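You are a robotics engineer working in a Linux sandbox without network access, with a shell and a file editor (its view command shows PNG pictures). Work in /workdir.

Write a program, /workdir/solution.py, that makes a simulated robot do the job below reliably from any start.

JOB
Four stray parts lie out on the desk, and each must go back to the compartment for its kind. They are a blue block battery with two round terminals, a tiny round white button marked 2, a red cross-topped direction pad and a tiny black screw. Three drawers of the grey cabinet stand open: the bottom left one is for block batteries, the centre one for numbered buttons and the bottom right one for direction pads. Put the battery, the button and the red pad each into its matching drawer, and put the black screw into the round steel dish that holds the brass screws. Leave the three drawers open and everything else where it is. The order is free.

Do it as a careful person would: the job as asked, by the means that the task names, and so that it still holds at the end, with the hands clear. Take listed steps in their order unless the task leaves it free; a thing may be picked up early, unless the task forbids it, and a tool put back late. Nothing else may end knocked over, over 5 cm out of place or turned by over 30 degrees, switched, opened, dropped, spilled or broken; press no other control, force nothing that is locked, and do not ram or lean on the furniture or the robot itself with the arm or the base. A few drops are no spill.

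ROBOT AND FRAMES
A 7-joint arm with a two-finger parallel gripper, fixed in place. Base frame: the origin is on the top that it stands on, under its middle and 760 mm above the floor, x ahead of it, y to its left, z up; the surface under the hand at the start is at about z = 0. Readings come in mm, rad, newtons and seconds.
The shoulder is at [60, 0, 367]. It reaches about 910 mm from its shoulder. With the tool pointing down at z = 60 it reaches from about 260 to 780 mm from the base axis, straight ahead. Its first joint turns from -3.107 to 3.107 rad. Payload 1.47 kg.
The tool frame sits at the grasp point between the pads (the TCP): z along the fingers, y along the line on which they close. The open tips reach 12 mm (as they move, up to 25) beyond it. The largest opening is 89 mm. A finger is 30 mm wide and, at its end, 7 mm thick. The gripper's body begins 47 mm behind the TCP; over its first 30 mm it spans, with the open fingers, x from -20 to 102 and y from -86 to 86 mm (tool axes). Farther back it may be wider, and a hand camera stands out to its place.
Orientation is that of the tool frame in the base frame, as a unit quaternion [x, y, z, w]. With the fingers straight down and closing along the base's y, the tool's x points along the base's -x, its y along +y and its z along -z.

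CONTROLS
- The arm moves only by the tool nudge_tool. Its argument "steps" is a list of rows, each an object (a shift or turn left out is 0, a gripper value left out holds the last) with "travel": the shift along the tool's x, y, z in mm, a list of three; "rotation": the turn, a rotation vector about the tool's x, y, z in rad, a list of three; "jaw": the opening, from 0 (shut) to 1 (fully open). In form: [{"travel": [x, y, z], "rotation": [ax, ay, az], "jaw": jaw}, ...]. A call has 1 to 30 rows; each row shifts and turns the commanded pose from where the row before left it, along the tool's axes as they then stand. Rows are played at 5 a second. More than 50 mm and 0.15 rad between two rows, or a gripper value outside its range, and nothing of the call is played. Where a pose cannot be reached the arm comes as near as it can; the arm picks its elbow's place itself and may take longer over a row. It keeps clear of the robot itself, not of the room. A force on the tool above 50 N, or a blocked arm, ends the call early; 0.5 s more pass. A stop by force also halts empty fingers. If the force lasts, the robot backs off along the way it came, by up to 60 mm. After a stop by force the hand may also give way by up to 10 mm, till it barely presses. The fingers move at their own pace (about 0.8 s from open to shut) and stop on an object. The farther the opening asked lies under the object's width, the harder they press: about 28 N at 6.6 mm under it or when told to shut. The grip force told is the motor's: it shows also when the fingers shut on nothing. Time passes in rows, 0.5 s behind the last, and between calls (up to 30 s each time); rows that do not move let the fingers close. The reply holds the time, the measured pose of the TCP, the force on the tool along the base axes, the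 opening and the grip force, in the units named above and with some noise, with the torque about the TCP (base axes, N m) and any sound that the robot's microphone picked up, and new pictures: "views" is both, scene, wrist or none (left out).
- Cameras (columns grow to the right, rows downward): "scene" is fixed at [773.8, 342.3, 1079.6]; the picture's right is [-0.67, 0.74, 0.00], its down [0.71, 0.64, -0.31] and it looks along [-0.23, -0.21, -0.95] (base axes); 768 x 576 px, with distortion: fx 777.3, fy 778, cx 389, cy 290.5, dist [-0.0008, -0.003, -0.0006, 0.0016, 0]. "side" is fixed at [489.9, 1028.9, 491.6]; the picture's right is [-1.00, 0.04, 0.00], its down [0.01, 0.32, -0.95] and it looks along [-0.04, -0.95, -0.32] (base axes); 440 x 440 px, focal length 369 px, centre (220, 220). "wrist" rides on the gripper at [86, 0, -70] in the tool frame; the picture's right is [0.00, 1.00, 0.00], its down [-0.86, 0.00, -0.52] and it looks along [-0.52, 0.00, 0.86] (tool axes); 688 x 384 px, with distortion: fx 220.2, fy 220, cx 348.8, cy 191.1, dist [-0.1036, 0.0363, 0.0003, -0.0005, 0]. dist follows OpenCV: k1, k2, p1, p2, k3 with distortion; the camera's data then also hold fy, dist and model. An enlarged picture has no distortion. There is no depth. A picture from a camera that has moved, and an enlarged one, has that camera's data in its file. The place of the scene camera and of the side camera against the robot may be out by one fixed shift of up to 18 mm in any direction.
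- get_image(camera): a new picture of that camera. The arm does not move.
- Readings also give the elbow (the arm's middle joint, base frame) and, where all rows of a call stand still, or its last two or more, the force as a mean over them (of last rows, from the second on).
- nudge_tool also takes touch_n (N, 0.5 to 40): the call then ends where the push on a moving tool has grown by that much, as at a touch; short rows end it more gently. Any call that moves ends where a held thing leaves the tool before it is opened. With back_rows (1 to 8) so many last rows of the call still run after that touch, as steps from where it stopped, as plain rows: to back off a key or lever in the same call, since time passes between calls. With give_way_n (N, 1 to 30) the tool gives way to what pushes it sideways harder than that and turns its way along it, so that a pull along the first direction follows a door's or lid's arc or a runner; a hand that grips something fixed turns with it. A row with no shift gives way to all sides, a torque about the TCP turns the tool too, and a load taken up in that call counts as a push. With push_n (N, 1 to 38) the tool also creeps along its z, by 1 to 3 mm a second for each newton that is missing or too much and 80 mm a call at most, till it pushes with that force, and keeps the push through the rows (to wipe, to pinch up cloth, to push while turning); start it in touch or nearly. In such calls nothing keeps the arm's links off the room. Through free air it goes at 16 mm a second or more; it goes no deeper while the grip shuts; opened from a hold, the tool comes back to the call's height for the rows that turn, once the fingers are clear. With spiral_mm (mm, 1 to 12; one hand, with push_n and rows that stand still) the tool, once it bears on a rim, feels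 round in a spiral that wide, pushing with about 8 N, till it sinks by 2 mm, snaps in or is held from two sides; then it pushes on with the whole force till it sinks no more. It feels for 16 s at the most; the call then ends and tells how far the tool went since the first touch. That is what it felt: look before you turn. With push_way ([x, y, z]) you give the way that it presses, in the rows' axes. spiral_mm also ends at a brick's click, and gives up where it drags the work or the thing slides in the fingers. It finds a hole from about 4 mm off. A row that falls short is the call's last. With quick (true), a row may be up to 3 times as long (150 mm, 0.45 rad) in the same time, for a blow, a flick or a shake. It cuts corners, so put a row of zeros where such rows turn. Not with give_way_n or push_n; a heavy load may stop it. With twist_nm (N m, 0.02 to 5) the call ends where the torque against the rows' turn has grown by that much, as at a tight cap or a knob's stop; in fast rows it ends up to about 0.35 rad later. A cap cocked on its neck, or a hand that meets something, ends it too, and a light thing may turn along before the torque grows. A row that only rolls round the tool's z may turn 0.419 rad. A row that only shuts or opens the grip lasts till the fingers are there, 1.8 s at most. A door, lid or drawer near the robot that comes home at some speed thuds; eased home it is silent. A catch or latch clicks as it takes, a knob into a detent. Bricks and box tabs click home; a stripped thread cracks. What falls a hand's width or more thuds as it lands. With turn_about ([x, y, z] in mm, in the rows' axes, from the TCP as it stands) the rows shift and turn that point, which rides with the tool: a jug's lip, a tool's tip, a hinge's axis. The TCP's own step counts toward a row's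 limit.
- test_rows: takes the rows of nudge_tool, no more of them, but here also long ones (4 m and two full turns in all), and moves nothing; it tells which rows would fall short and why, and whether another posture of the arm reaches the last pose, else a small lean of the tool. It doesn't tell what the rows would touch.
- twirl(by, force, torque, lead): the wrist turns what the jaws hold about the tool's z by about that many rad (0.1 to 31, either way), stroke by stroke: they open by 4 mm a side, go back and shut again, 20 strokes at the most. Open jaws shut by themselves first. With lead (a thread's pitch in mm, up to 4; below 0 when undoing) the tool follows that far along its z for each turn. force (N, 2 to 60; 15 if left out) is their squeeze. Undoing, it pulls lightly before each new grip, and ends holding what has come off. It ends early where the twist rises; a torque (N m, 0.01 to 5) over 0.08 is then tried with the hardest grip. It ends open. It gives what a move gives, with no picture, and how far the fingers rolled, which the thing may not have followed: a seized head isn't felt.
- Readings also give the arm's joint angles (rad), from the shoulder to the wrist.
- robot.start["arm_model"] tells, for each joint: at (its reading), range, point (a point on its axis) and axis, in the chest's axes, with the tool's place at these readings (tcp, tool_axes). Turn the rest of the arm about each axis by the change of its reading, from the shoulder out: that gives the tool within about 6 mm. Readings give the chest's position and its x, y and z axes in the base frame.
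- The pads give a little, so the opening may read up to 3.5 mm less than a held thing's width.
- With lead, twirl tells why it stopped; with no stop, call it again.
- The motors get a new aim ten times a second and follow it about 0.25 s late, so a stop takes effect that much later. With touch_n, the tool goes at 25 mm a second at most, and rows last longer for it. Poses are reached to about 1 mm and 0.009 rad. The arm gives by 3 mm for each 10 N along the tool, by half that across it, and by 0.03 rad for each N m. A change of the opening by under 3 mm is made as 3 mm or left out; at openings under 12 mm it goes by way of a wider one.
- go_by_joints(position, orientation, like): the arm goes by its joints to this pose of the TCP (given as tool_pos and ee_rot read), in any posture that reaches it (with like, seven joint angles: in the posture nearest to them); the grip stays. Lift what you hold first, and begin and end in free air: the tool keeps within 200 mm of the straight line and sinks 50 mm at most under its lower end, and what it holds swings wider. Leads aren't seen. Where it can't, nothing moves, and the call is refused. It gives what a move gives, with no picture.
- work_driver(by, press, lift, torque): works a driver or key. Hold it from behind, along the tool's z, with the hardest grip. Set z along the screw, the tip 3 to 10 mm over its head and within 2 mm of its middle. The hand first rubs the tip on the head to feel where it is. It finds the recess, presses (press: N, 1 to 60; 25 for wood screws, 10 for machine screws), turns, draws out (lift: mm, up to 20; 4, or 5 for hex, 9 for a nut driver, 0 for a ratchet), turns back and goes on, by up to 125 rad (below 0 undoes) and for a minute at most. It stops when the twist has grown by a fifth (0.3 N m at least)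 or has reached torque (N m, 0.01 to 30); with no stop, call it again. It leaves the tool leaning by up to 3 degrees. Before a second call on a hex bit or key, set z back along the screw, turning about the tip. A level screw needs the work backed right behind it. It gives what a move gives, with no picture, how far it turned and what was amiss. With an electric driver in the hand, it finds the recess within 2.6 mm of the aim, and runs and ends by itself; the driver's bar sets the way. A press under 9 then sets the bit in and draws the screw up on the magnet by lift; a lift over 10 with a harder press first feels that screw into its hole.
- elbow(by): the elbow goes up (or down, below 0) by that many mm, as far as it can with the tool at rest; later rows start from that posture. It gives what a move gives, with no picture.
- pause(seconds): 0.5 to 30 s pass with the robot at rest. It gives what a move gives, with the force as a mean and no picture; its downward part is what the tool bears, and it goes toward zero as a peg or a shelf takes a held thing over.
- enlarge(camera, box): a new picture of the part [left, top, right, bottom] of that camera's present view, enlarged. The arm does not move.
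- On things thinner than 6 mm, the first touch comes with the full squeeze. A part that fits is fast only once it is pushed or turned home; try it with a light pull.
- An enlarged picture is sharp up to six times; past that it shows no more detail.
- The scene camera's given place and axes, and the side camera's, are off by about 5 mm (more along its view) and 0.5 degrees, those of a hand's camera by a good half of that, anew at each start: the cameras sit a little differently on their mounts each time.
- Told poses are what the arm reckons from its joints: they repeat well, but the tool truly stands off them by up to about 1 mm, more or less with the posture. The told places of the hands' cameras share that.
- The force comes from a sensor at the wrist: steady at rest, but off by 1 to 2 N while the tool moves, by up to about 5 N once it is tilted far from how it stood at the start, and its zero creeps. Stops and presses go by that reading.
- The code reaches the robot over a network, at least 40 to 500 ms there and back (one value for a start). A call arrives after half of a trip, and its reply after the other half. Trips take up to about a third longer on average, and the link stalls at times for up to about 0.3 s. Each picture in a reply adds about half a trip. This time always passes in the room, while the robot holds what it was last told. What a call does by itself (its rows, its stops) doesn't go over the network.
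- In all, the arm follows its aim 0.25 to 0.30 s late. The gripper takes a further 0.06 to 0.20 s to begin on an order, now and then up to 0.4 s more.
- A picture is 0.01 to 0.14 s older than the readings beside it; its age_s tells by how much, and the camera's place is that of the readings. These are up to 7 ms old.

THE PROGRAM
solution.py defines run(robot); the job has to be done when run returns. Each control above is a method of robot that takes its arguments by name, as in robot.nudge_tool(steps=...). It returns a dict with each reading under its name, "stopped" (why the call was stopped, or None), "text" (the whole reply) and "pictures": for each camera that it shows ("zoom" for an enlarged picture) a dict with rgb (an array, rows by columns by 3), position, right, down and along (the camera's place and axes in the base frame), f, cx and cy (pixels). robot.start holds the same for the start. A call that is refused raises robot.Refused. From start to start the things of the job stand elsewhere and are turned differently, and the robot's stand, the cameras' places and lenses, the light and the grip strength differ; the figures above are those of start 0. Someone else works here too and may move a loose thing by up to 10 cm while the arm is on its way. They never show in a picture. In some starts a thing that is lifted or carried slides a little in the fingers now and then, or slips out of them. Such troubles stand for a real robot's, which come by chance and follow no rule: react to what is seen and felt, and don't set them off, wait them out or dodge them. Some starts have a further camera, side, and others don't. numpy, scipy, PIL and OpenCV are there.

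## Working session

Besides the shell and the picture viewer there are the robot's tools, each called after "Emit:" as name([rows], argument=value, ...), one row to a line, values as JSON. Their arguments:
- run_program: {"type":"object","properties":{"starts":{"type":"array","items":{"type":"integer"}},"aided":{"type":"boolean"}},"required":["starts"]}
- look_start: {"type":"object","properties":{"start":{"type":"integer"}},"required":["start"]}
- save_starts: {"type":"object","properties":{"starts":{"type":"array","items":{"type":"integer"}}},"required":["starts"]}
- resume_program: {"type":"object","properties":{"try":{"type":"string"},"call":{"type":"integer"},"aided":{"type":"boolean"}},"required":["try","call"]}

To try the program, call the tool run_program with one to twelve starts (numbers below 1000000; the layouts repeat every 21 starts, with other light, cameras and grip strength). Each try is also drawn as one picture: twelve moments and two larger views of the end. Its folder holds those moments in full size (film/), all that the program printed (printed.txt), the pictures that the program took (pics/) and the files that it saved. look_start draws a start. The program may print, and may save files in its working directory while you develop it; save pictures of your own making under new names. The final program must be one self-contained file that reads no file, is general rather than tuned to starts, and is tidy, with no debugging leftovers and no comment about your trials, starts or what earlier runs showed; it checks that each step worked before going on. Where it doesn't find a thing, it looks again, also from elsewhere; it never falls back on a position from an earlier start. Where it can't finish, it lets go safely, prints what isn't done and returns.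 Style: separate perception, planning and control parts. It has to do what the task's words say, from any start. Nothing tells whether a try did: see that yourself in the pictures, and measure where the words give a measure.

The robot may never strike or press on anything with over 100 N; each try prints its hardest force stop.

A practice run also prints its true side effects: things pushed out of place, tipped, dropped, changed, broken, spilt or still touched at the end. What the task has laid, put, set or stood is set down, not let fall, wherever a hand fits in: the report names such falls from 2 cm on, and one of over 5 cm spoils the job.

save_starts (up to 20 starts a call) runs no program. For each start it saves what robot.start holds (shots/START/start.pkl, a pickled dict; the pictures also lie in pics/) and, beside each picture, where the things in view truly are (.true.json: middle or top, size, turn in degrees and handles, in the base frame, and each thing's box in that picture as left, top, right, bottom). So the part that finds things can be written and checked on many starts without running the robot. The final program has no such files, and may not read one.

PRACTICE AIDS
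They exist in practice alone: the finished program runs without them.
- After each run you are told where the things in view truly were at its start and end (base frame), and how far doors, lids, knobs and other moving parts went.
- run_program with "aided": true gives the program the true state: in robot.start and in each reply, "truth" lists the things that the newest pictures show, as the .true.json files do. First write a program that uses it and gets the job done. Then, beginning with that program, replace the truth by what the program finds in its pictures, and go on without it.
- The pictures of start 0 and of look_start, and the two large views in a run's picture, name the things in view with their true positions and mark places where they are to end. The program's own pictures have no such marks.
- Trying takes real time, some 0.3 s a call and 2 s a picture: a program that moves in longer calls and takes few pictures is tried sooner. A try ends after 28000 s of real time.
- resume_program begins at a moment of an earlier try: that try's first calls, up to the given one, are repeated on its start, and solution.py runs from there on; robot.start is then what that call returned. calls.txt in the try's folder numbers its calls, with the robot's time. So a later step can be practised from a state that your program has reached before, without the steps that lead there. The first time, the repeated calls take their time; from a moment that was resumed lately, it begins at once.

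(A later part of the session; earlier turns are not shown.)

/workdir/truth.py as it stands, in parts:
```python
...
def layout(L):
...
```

```bash
cd /workdir; df -h . | tail -1; mkdir -p src; cat > src/a_models.py <<'E'
"""Put four stray parts back: battery, button and direction pad into their drawers, screw into the dish.

Sections: models (shapes of the hand, the cabinet and the parts), perception (pictures to poses),
planning (poses to collision-free motions), control (motions to robot calls) and the job itself.
Lengths are in mm and angles in rad, in the base frame unless a name says otherwise.

A "stance" is a tool pose as six numbers: x, y, z, azimuth of the tool's x, roll of the closing line
out of the level, and tilt about the closing line (roll = tilt = 0: fingers straight down).
"""
from dataclasses import dataclass, replace
from itertools import product

import cv2
import numpy as np
from scipy.ndimage import map_coordinates
from scipy.optimize import least_squares, minimize
from scipy.spatial.transform import Rotation

# ======================================================================================================
# Models
# ======================================================================================================

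UP = np.array([0.0, 0.0, 1.0])
CORNER_SIGNS = np.array(list(product((-1.0, 1.0), repeat=3)))

MAX_OPENING = 88.9
DRAWER_PITCH, ROW_PITCH = 116.0, 77.0
DRAWER_HALF, DRAWER_WALL = 54.0, 3.0
DRAWER_FRONT, CABINET_FRONT = 75.0, -45.0
DRAWER_BOTTOM, DRAWER_FLOOR, DRAWER_RIM = 8.0, 12.0, 74.0
HANDLE_HALF, HANDLE_DEPTH, HANDLE_HEIGHT = 32.5, 16.0, 47.0
LABEL_HEIGHT = 26.0
CABINET_HALF, CABINET_TOP = 181.0, 238.0
DISH_RADIUS, DISH_RIM, DISH_FLOOR, DISH_FLOOR_RADIUS = 49.5, 24.0, 14.5, 36.0
STAND = np.array([[[-280.0, -228.0, 68.0], [147.0, 228.0, 102.0]],
                  [[-25.0, -85.0, 0.0], [135.0, 85.0, 440.0]]])

# (column, row) of each part's drawer; columns count to the right as one faces the cabinet.
DRAWER_OF = {"battery": (-1, 0), "button": (0, 1), "pad": (1, 0)}
CENTRE_DRAWER = DRAWER_OF["button"]
# Length, width and height of each part as it normally rests; the battery's is without its terminals.
PART_SIZE = {"battery": (26.0, 17.5, 45.0), "button": (11.0, 11.0, 10.0),
             "pad": (25.0, 25.0, 8.0), "screw": (7.5, 4.0, 4.0)}


class Trouble(Exception):
    """A step did not work; the message says what was noticed."""


def unit(vector):
    return vector / np.maximum(np.linalg.norm(vector, axis=-1, keepdims=True), 1e-9)


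def wrap(angle):
    return (angle + np.pi) % (2 * np.pi) - np.pi


def heading(azimuth):
    return np.stack([np.cos(azimuth), np.sin(azimuth), np.zeros_like(azimuth)], axis=-1)


def yaw_matrix(yaw):
    return Rotation.from_rotvec([0.0, 0.0, yaw]).as_matrix()


def attitude(stance):
    """Rotation matrices of one or many stances."""
    return Rotation.from_euler("ZXY", stance[..., 3:] + [0.0, np.pi, 0.0]).as_matrix()


def to_stance(position, axes):
    return np.r_[position, np.arctan2(axes[0, 1], -axes[1, 1]), -np.arcsin(np.clip(axes[2, 1], -1, 1)),
                 np.arctan2(axes[2, 0], -axes[2, 2])]


def shifted(stance, shift):
    moved = np.array(stance, float)
    moved[..., :3] += shift
    return moved


def box(x, y, z):
    """An axis-aligned box as [lowest corner, highest corner]."""
    return np.sort(np.array([x, y, z], float).T, axis=0)


def box_corners(boxes):
    return boxes.mean(-2)[..., None, :] + CORNER_SIGNS * np.diff(boxes, axis=-2) / 2


def box_edge_points(boxes, spacing):
    points = []
    for corners in box_corners(boxes):
        for i, bit in product(range(8), (1, 2, 4)):
            if not i & bit:
                count = int(np.linalg.norm(corners[i + bit] - corners[i]) / spacing) + 2
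                points.append(np.linspace(corners[i], corners[i + bit], count))
    return np.unique(np.concatenate(points).round(1), axis=0)


def fingertip(opening):
    """How far the fingertips reach beyond the TCP: they swing on a 55 mm linkage."""
    return np.sqrt(55.0 ** 2 - (opening / 2 - 9.0) ** 2) - 29.9


def hand_boxes(opening):
    """The hand in the tool frame: fingertips, fingers, linkage, body, camera and wrist."""
    half, tip = opening / 2, fingertip(opening)
    finger = [(15.5, half, half + 7.5, 11, 0), (16, half, half + 15, 44, 11), (15, half - 2, half + 22, 54, 44),
              (15, half - 4, half + 31, 72, 54), (7.5, half + 20, half + 40, 80, 62),
              (7.5, 40, min(half + 52, 86), 95, 69)]
    boxes = [box((-x, x), (side * y0, side * y1), (tip - back, tip - front))
             for x, y0, y1, back, front in finger for side in (-1, 1)]
    boxes += [box((-23, 29), (-52, 52), (-75, -45)), box((-31, 34), (-52, 52), (-110, -75)),
              box((-39, 39), (-50, 50), (-150, -110)), box((-58, -30), (-22, 22), (-123, -82)),
              box((73, 111), (-16, 16), (-104, -67)), box((34, 75), (-6, 6), (-131, -94)),
              box((-42, 42), (-42, 42), (-295, -150))]
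    return np.array(boxes)


@dataclass
class Part:
    """A loose part resting on a level surface; its length lies along yaw."""
    kind: str
    centre: np.ndarray
    yaw: float
    size: tuple
    quality: float = 1.0

    @property
    def floor(self):
        return self.centre[2] - self.size[2] / 2

    @property
    def is_round(self):
        return self.size[0] == self.size[1]

    def corners(self):
        return self.centre + (CORNER_SIGNS * self.size / 2) @ yaw_matrix(self.yaw).T


@dataclass
class Cabinet:
    """The drawer cabinet. Its frame lies on the desk under the open centre drawer, x out of the front."""
    origin: np.ndarray
    yaw: float
    pushed_in: float = 0.0

    @property
    def axes(self):
        return yaw_matrix(self.yaw)

    @property
    def outward(self):
        return heading(self.yaw)

    def to_base(self, local):
        return np.asarray(local, float) @ self.axes.T + self.origin

    def to_local(self, point):
        return (np.asarray(point, float) - self.origin) @ self.axes

    def front(self, drawer):
        if drawer not in DRAWER_OF.values():
            return CABINET_FRONT
        return DRAWER_FRONT - (self.pushed_in if drawer == CENTRE_DRAWER else 0.0)

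    def inside(self, drawer):
        """The part of an open drawer's inside that stands out of the cabinet, in the cabinet's frame."""
        y, z, half = drawer[0] * DRAWER_PITCH, drawer[1] * ROW_PITCH, DRAWER_HALF - DRAWER_WALL
        return box((CABINET_FRONT, self.front(drawer) - DRAWER_WALL), (y - half, y + half),
                   (z + DRAWER_FLOOR, z + DRAWER_RIM))

    def boxes(self, hollow=None, handles=True):
        """Solid boxes in the cabinet's frame; the drawer `hollow` is given by its three walls instead."""
        boxes = [box((-215, CABINET_FRONT), (-CABINET_HALF, CABINET_HALF), (0, CABINET_TOP))]
        for drawer in product((-1, 0, 1), (0, 1, 2)):
            y, z, front = drawer[0] * DRAWER_PITCH, drawer[1] * ROW_PITCH, self.front(drawer)
            width, height = (y - DRAWER_HALF, y + DRAWER_HALF), (z + DRAWER_BOTTOM, z + DRAWER_RIM)
            if handles or drawer != CENTRE_DRAWER:
                boxes.append(box((front, front + HANDLE_DEPTH), (y - HANDLE_HALF, y + HANDLE_HALF),
                                 (z + HANDLE_HEIGHT - 7, z + HANDLE_HEIGHT + 6)))
            if drawer == hollow:
                boxes.append(box((front - DRAWER_WALL, front), width, height))
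                boxes += [box((CABINET_FRONT, front), (edge, edge - side * DRAWER_WALL), height)
                          for side, edge in zip((-1, 1), width)]
            elif drawer in DRAWER_OF.values():
                boxes.append(box((CABINET_FRONT, front), width, height))
        return np.array(boxes)

    @staticmethod
    def keep_out():
        """Room left to the wall with what stands along it, and to the shelf over the cabinet."""
        return np.array([box((-900, -90), (-2000, 2000), (0, 1500)), box((-900, 15), (-2000, 2000), (560, 1500))])


class ArmModel:
    """Kinematics of the arm, from the joint axes that the robot reports."""

    def __init__(self, start):
        model = start["arm_model"]
        chest, chest_axes = np.array(start["chest position"]), np.array(start["chest axes"])
        self.reference = np.array(model["at"])
        self.limits = np.array(model["range"]).T
        self.points = np.array(model["point"]) @ chest_axes + chest
        self.axes = unit(np.array(model["axis"]) @ chest_axes)
        self.tcp = np.array(model["tcp"]) @ chest_axes + chest
        self.tool = Rotation.from_matrix((np.array(model["tool_axes"]) @ chest_axes).T).as_matrix()
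        self.shoulder = self.points[1]
        elbow, wrist = self.points[3], self.points[5]
        self.span = np.linalg.norm(elbow - self.shoulder) + np.linalg.norm(wrist - elbow)
        to_wrist = (wrist - self.tcp) @ self.tool
        self.wrist_back, self.wrist_aside = -to_wrist[2], np.hypot(*to_wrist[:2])

    def forward(self, joints):
        """TCP, tool axes, and a point on and the direction of each joint's axis."""
        turns = Rotation.from_rotvec(self.axes * (joints - self.reference)[:, None]).as_matrix()
        rotation, shift, points, axes = np.eye(3), np.zeros(3), [], []
        for turn, point, axis in zip(turns, self.points, self.axes):
            points.append(rotation @ point + shift)
            axes.append(rotation @ axis)
            rotation = rotation @ turn
            shift = points[-1] - rotation @ point
        return rotation @ self.tcp + shift, rotation @ self.tool, np.array(points), np.array(axes)

    def follow(self, joints, stance):
        """Joint angles near `joints` that put the tool at a nearby stance, or None."""
        goal_axes = attitude(stance)
        for step in range(25):
            tcp, tool, points, axes = self.forward(joints)
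            error = np.r_[stance[:3] - tcp, 250 * Rotation.from_matrix(goal_axes @ tool.T).as_rotvec()]
            if step and np.linalg.norm(error) < 1.0:
                return joints
            jacobian = np.vstack([np.cross(axes, tcp - points).T, 250 * axes.T])
            inverse = jacobian.T @ np.linalg.inv(jacobian @ jacobian.T + 25 * np.eye(6))
            relax = -joints * [0, 0, 0.15, 0, 0.03, 0, 0.01] * (step < 2)
            change = inverse @ error + relax - inverse @ (jacobian @ relax)
            change *= min(1.0, 0.3 / max(np.abs(change).max(), 1e-9))
            joints = np.clip(joints + change, self.limits[0] + 0.05, self.limits[1] - 0.05)
        return None

    def wrist(self, stances):
        """Where the wrist joint would be, and how far the last joint would be turned from its middle."""
        axes = attitude(stances)
        along = axes[..., 2]
        behind = stances[..., :3] - self.wrist_back * along
        inward = self.shoulder - behind
        aside = unit(inward - along * (inward * along).sum(-1, keepdims=True))
        return behind + self.wrist_aside * aside, np.arccos(np.clip(-(aside * axes[..., 0]).sum(-1), -1, 1))

    def strain(self, stances):
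        """Zero for stances comfortably within reach, growing roughly in mm outside of it."""
        wrist, twist = self.wrist(stances)
        distance = np.linalg.norm(wrist - self.shoulder, axis=-1)
        return (np.maximum(distance - (self.span - 6), 0) + np.maximum(185 - distance, 0)
                + 100 * np.maximum(twist - 2.75, 0))


E
cat > expl.py <<'E'
exec(open('src/a_models.py').read())
import pickle,truth,time,sys
np.set_printoptions(suppress=True,precision=1,linewidth=200)
def box_gap(positions, axes, own, others):
    n=len(positions)
    own_axes=axes.transpose(0,2,1)
    cross=np.cross(own_axes[:,:,None],np.eye(3)[None,None]).reshape(n,9,3)
    D=unit(np.concatenate([np.broadcast_to(np.eye(3),(n,3,3)),own_axes,cross+1e-6],1))
    Dl=D@axes
    c1=((D@positions[:,:,None])+Dl@own.mean(1).T).astype(np.float32); r1=(np.abs(Dl)@(own[:,1]-own[:,0]).T/2).astype(np.float32)
    c2=(D@others.mean(1).T).astype(np.float32); r2=(np.abs(D)@(others[:,1]-others[:,0]).T/2).astype(np.float32)
    g=np.abs(c1[...,None]-c2[:,:,None])-r1[...,None]-r2[:,:,None]
    return g.max(1).min((1,2))
def evolve(cost,lo,hi,n=4000,seeds=30,kids=16,gens=25):
    rng=np.random.default_rng(0);lo=np.array(lo,float);hi=np.array(hi,float)
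    X=rng.uniform(lo,hi,(n,len(lo)));c=cost(X);k=np.argsort(c)[:seeds];X,c=X[k],c[k]
    for s in np.geomspace(.12,.008,gens):
        K=np.clip(X[:,None]+s*(hi-lo)*rng.normal(size=(seeds,kids,len(lo))),lo,hi);ck=cost(K.reshape(-1,len(lo))).reshape(seeds,kids)
        b=ck.argmin(1);r=np.arange(seeds);m=ck[r,b]<c;X[m]=K[r,b][m];c[m]=ck[r,b][m]
    k=np.argsort(c);return X[k],c[k]
arm=ArmModel(pickle.load(open('shots/0/start.pkl','rb')));print(arm.span,arm.wrist_back,arm.wrist_aside)
for L in (0,1,2,4,11,12,17):
    d,o,u,v=truth.layout(L);cab=Cabinet(np.r_[o,0],np.arctan2(u[1],u[0]))
    W=np.concatenate([cab.boxes((-1,0)),[box((31,49),(-151,-125),(12,60))]])
    for mode in('upright','free'):
      for w,l in((17.5,26),(26,17.5)):
        H=hand_boxes(w+7);tip=fingertip(w)
        def ev(X):
            # X: bx,by,drop,az,roll,dtilt,g
            g=X[:,6];st=np.c_[np.zeros((len(X),3)),X[:,3],X[:,4],g+X[:,5]];R=attitude(st)
            Rb=attitude(np.c_[np.zeros((len(X),3)),X[:,3],X[:,4],X[:,5]])
            half=np.array([l/2,w/2,22.5]);low=np.abs(Rb[:,2])@half
            C=np.c_[X[:,:2],12+low+X[:,2]]
            st[:,:3]=C-Rb[:,:,2]*13-R[:,:,2]*(tip-9)
            gap=np.minimum(box_gap(st[:,:3],R,H,W),box_gap(C,Rb,np.array([[-half,half]]),W))
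            sb=st.copy();sb[:,:3]=cab.to_base(st[:,:3]);sb[:,3]+=cab.yaw
            lean=np.degrees(np.arccos(-Rb[:,2,2]))
            return gap,arm.strain(sb),lean
        def cost(X):
            gap,s,lean=ev(X);return 3*np.maximum(6-gap,0)+2*s+X[:,2]*.5+lean*.05+abs(X[:,6])
        r=.1 if mode=='upright' else .9
        t=time.time();X,c=evolve(cost,[-35,-160,0,-np.pi,-r,-r,-1],[65,-70,45,np.pi,r,r,1]);gap,s,lean=ev(X[:1]);x=X[0]
        print(L,mode,w,'pos',x[:2],'drop %.0f'%x[2],'az,roll,dtilt,g',np.degrees(x[3:]).round(),'gap',gap,'strain',s,'lean',lean,'%.1fs'%(time.time()-t))
E
python3 expl.py
```

```text
/dev/vda        252G  1.6G   80G   2% /
648.8628900026695 246.79510673765336 76.06152459451403
0 upright 17.5 pos [  48.  -107.8] drop 38 az,roll,dtilt,g [  4.  -1.  -5. -49.] gap [6.1] strain [0.] lean [5.3] 0.6s
0 upright 26 pos [  53.4 -102.5] drop 41 az,roll,dtilt,g [-180.    5.   -1.   56.] gap [5.9] strain [0.] lean [4.7] 0.4s
0 free 17.5 pos [  23.5 -107.2] drop 34 az,roll,dtilt,g [-99. -33.  13.   0.] gap [6.2] strain [0.] lean [35.2] 0.4s
0 free 26 pos [  21.3 -105.2] drop 35 az,roll,dtilt,g [-81. -35.  -2.   5.] gap [6.9] strain [0.] lean [35.1] 0.4s
1 upright 17.5 pos [  -9.  -134.7] drop 2 az,roll,dtilt,g [  8.  -3.  -4. -35.] gap [4.3] strain [0.] lean [5.2] 0.5s
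1 upright 26 pos [   9.1 -130.5] drop 21 az,roll,dtilt,g [180.   2.  -4.  55.] gap [5.1] strain [0.] lean [4.8] 0.6s
1 free 17.5 pos [ -11.  -133.9] drop 3 az,roll,dtilt,g [-12. -16.  -9. -26.] gap [4.7] strain [1.2] lean [18.5] 0.5s
1 free 26 pos [  15.7 -107.8] drop 17 az,roll,dtilt,g [-57. -22. -27.  15.] gap [5.9] strain [0.] lean [34.1] 0.4s
2 upright 17.5 pos [ -12.1 -127.9] drop 4 az,roll,dtilt,g [ -0.  -3.  -1. -37.] gap [6.1] strain [0.] lean [2.8] 0.4s
2 upright 26 pos [   4.  -131.3] drop 1 az,roll,dtilt,g [ -3.  -5.  -6. -20.] gap [3.6] strain [0.] lean [7.3] 0.4s
2 free 17.5 pos [  -2.1 -127.2] drop 2 az,roll,dtilt,g [  5.   1.  19. -51.] gap [6.5] strain [0.] lean [18.6] 0.6s
2 free 26 pos [   8.9 -127.7] drop 1 az,roll,dtilt,g [-28. -15.   9. -35.] gap [6.9] strain [0.] lean [17.5] 0.4s
4 upright 17.5 pos [  38.  -104.2] drop 32 az,roll,dtilt,g [-90.  -0.   0.  15.] gap [6.2] strain [0.] lean [0.5] 0.4s
4 upright 26 pos [  39.1 -101.7] drop 35 az,roll,dtilt,g [-91.  -4.   1.  11.] gap [6.] strain [0.] lean [4.5] 0.5s
4 free 17.5 pos [  24.7 -102.1] drop 30 az,roll,dtilt,g [-107.  -23.  -12.   25.] gap [6.6] strain [0.] lean [25.7] 0.5s
4 free 26 pos [ 28.  -97.3] drop 26 az,roll,dtilt,g [-96. -14. -16.  26.] gap [6.] strain [0.] lean [21.3] 0.5s
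11 upright 17.5 pos [ 52.3 -99.5] drop 44 az,roll,dtilt,g [  2.  -5.  -3. -55.] gap [6.6] strain [0.] lean [6.1] 0.4s
11 upright 26 pos [  53.9 -103.5] drop 42 az,roll,dtilt,g [-176.    4.    4.   55.] gap [6.] strain [0.] lean [5.1] 0.4s
11 free 17.5 pos [  46.2 -103.5] drop 42 az,roll,dtilt,g [ -2. -11. -22. -34.] gap [6.1] strain [0.] lean [24.9] 0.4s
11 free 26 pos [  30.2 -105.1] drop 39 az,roll,dtilt,g [-89. -29.  10.   4.] gap [6.6] strain [0.] lean [30.7] 0.4s
12 upright 17.5 pos [   5.8 -120.5] drop 0 az,roll,dtilt,g [-14.   0.  -1. -14.] gap [6.5] strain [0.] lean [1.] 0.5s
12 upright 26 pos [  13.4 -117.3] drop 0 az,roll,dtilt,g [-35.  -0.  -1. -10.] gap [6.2] strain [0.] lean [1.2] 0.4s
12 free 17.5 pos [   6.5 -125.3] drop 0 az,roll,dtilt,g [ -5.  -1.  -0. -13.] gap [6.1] strain [0.] lean [0.8] 0.4s
12 free 26 pos [   6.9 -122.7] drop 0 az,roll,dtilt,g [-28.  -2.  -1. -13.] gap [6.2] strain [0.] lean [2.5] 0.4s
17 upright 17.5 pos [  -4.1 -133.9] drop 6 az,roll,dtilt,g [  9.  -2.  -5. -34.] gap [4.6] strain [0.] lean [5.5] 0.5s
17 upright 26 pos [  11.6 -129.3] drop 26 az,roll,dtilt,g [  2.   1.   3. -57.] gap [5.9] strain [0.2] lean [3.1] 0.6s
17 free 17.5 pos [   2.1 -131.8] drop 13 az,roll,dtilt,g [ -2.  -7. -13. -31.] gap [6.2] strain [0.] lean [14.7] 0.4s
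17 free 26 pos [   2.3 -125.5] drop 19 az,roll,dtilt,g [-30. -24. -17. -15.] gap [5.7] strain [0.2] lean [28.9] 0.4s
```

```bash
cd /workdir; python3 - <<'E'
s=open('expl.py').read()
s=s[:s.index('for L in (0,1,2')]
s+='''
for L in (11,0,4):
    d,o,u,v=truth.layout(L);cab=Cabinet(np.r_[o,0],np.arctan2(u[1],u[0]))
    W=np.concatenate([cab.boxes((-1,0)),[box((31,49),(-151,-125),(12,60))]])
    for mode in('upright','free'):
      for drop in (5,15,25):
        w,l=17.5,26
        H=hand_boxes(w+4);tip=fingertip(w)
        def ev(X):
            g=X[:,6];st=np.c_[np.zeros((len(X),3)),X[:,3],X[:,4],g+X[:,5]];R=attitude(st)
            Rb=attitude(np.c_[np.zeros((len(X),3)),X[:,3],X[:,4],X[:,5]])
            half=np.array([l/2,w/2,22.5]);low=np.abs(Rb[:,2])@half
            C=np.c_[X[:,:2],12+low+drop]
            st[:,:3]=C-Rb[:,:,2]*16-R[:,:,2]*(tip-7)-R[:,:,0]*X[:,2:3]
            gap=np.minimum(box_gap(st[:,:3],R,H,W),box_gap(C,Rb,np.array([[-half,half]]),W))
            sb=st.copy();sb[:,:3]=cab.to_base(st[:,:3]);sb[:,3]+=cab.yaw
            lean=np.degrees(np.arccos(-Rb[:,2,2]))
            return gap,arm.strain(sb),lean
        def cost(X):
            gap,s,lean=ev(X);return -np.minimum(gap,8)+2*s+lean*.01
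        r=.1 if mode=='upright' else 1.0
        t=time.time();X,c=evolve(cost,[-35,-160,-8,-np.pi,-r,-r,-1.1],[65,-70,8,np.pi,r,r,1.1],n=30000,seeds=80,gens=60);gap,s,lean=ev(X[:1]);x=X[0]
        print(L,mode,drop,'pos',x[:3],'az,roll,dtilt,g',np.degrees(x[3:]).round(),'gap',gap,'strain',s,'lean',lean)
'''
open('expl2.py','w').write(s)
E
python3 expl2.py
```

```text
648.8628900026695 246.79510673765336 76.06152459451403
11 upright 5 pos [ 35.7 -73.9  -1.9] az,roll,dtilt,g [-180.    5.    4.   63.] gap [-4.5] strain [0.] lean [6.6]
11 upright 15 pos [  45.7 -105.6    8. ] az,roll,dtilt,g [  6.  -4.  -3. -54.] gap [-0.] strain [0.] lean [5.2]
11 upright 25 pos [  50.1 -107.7   -7.9] az,roll,dtilt,g [-173.    3.    1.   59.] gap [4.1] strain [0.] lean [2.9]
11 free 5 pos [ 31.1 -76.9   7. ] az,roll,dtilt,g [  1. -16. -22. -52.] gap [-3.5] strain [0.] lean [26.5]
11 free 15 pos [  46.1 -104.9    7.5] az,roll,dtilt,g [  6.  -5.  -4. -51.] gap [-0.1] strain [0.] lean [6.2]
11 free 25 pos [  49.2 -108.3    7.3] az,roll,dtilt,g [  7.  -3.  -8. -49.] gap [4.4] strain [0.] lean [8.8]
0 upright 5 pos [  12.9 -143.2    7.9] az,roll,dtilt,g [ 23.  -4.   2. -59.] gap [-2.6] strain [0.] lean [4.7]
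0 upright 15 pos [  13.9 -140.5    7.7] az,roll,dtilt,g [ 27.   4.   2. -60.] gap [1.] strain [0.] lean [4.1]
0 upright 25 pos [  45.8 -107.7   -8. ] az,roll,dtilt,g [-176.    3.    1.   61.] gap [5.6] strain [0.] lean [3.]
0 free 5 pos [  17.5 -148.1   -6.9] az,roll,dtilt,g [-159.    9.   -0.   55.] gap [-2.3] strain [0.] lean [9.5]
0 free 15 pos [  43.5 -102.9    7.4] az,roll,dtilt,g [  0.  -5. -15. -35.] gap [0.9] strain [0.] lean [15.4]
0 free 25 pos [  47.7 -107.8    7.6] az,roll,dtilt,g [  3.  -3. -12. -42.] gap [6.4] strain [0.] lean [12.7]
4 upright 5 pos [   6.9 -139.4    8. ] az,roll,dtilt,g [ 15.  -4.   4. -58.] gap [2.6] strain [0.] lean [5.6]
4 upright 15 pos [   5.3 -135.3   -6.1] az,roll,dtilt,g [-159.   -6.    1.   51.] gap [4.1] strain [0.] lean [5.8]
4 upright 25 pos [ 36.7 -97.3  -7.8] az,roll,dtilt,g [-91.  -4.   2.  12.] gap [8.2] strain [0.] lean [4.4]
4 free 5 pos [   8.6 -141.5    6.7] az,roll,dtilt,g [ 10.  -9.   2. -52.] gap [3.] strain [0.] lean [9.5]
4 free 15 pos [ 29.8 -87.3  -5.7] az,roll,dtilt,g [-89. -24. -12.  16.] gap [4.3] strain [0.] lean [26.3]
4 free 25 pos [ 33.5 -98.1  -7.2] az,roll,dtilt,g [-94.  -5.  -3.  16.] gap [8.] strain [0.] lean [6.3]
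```

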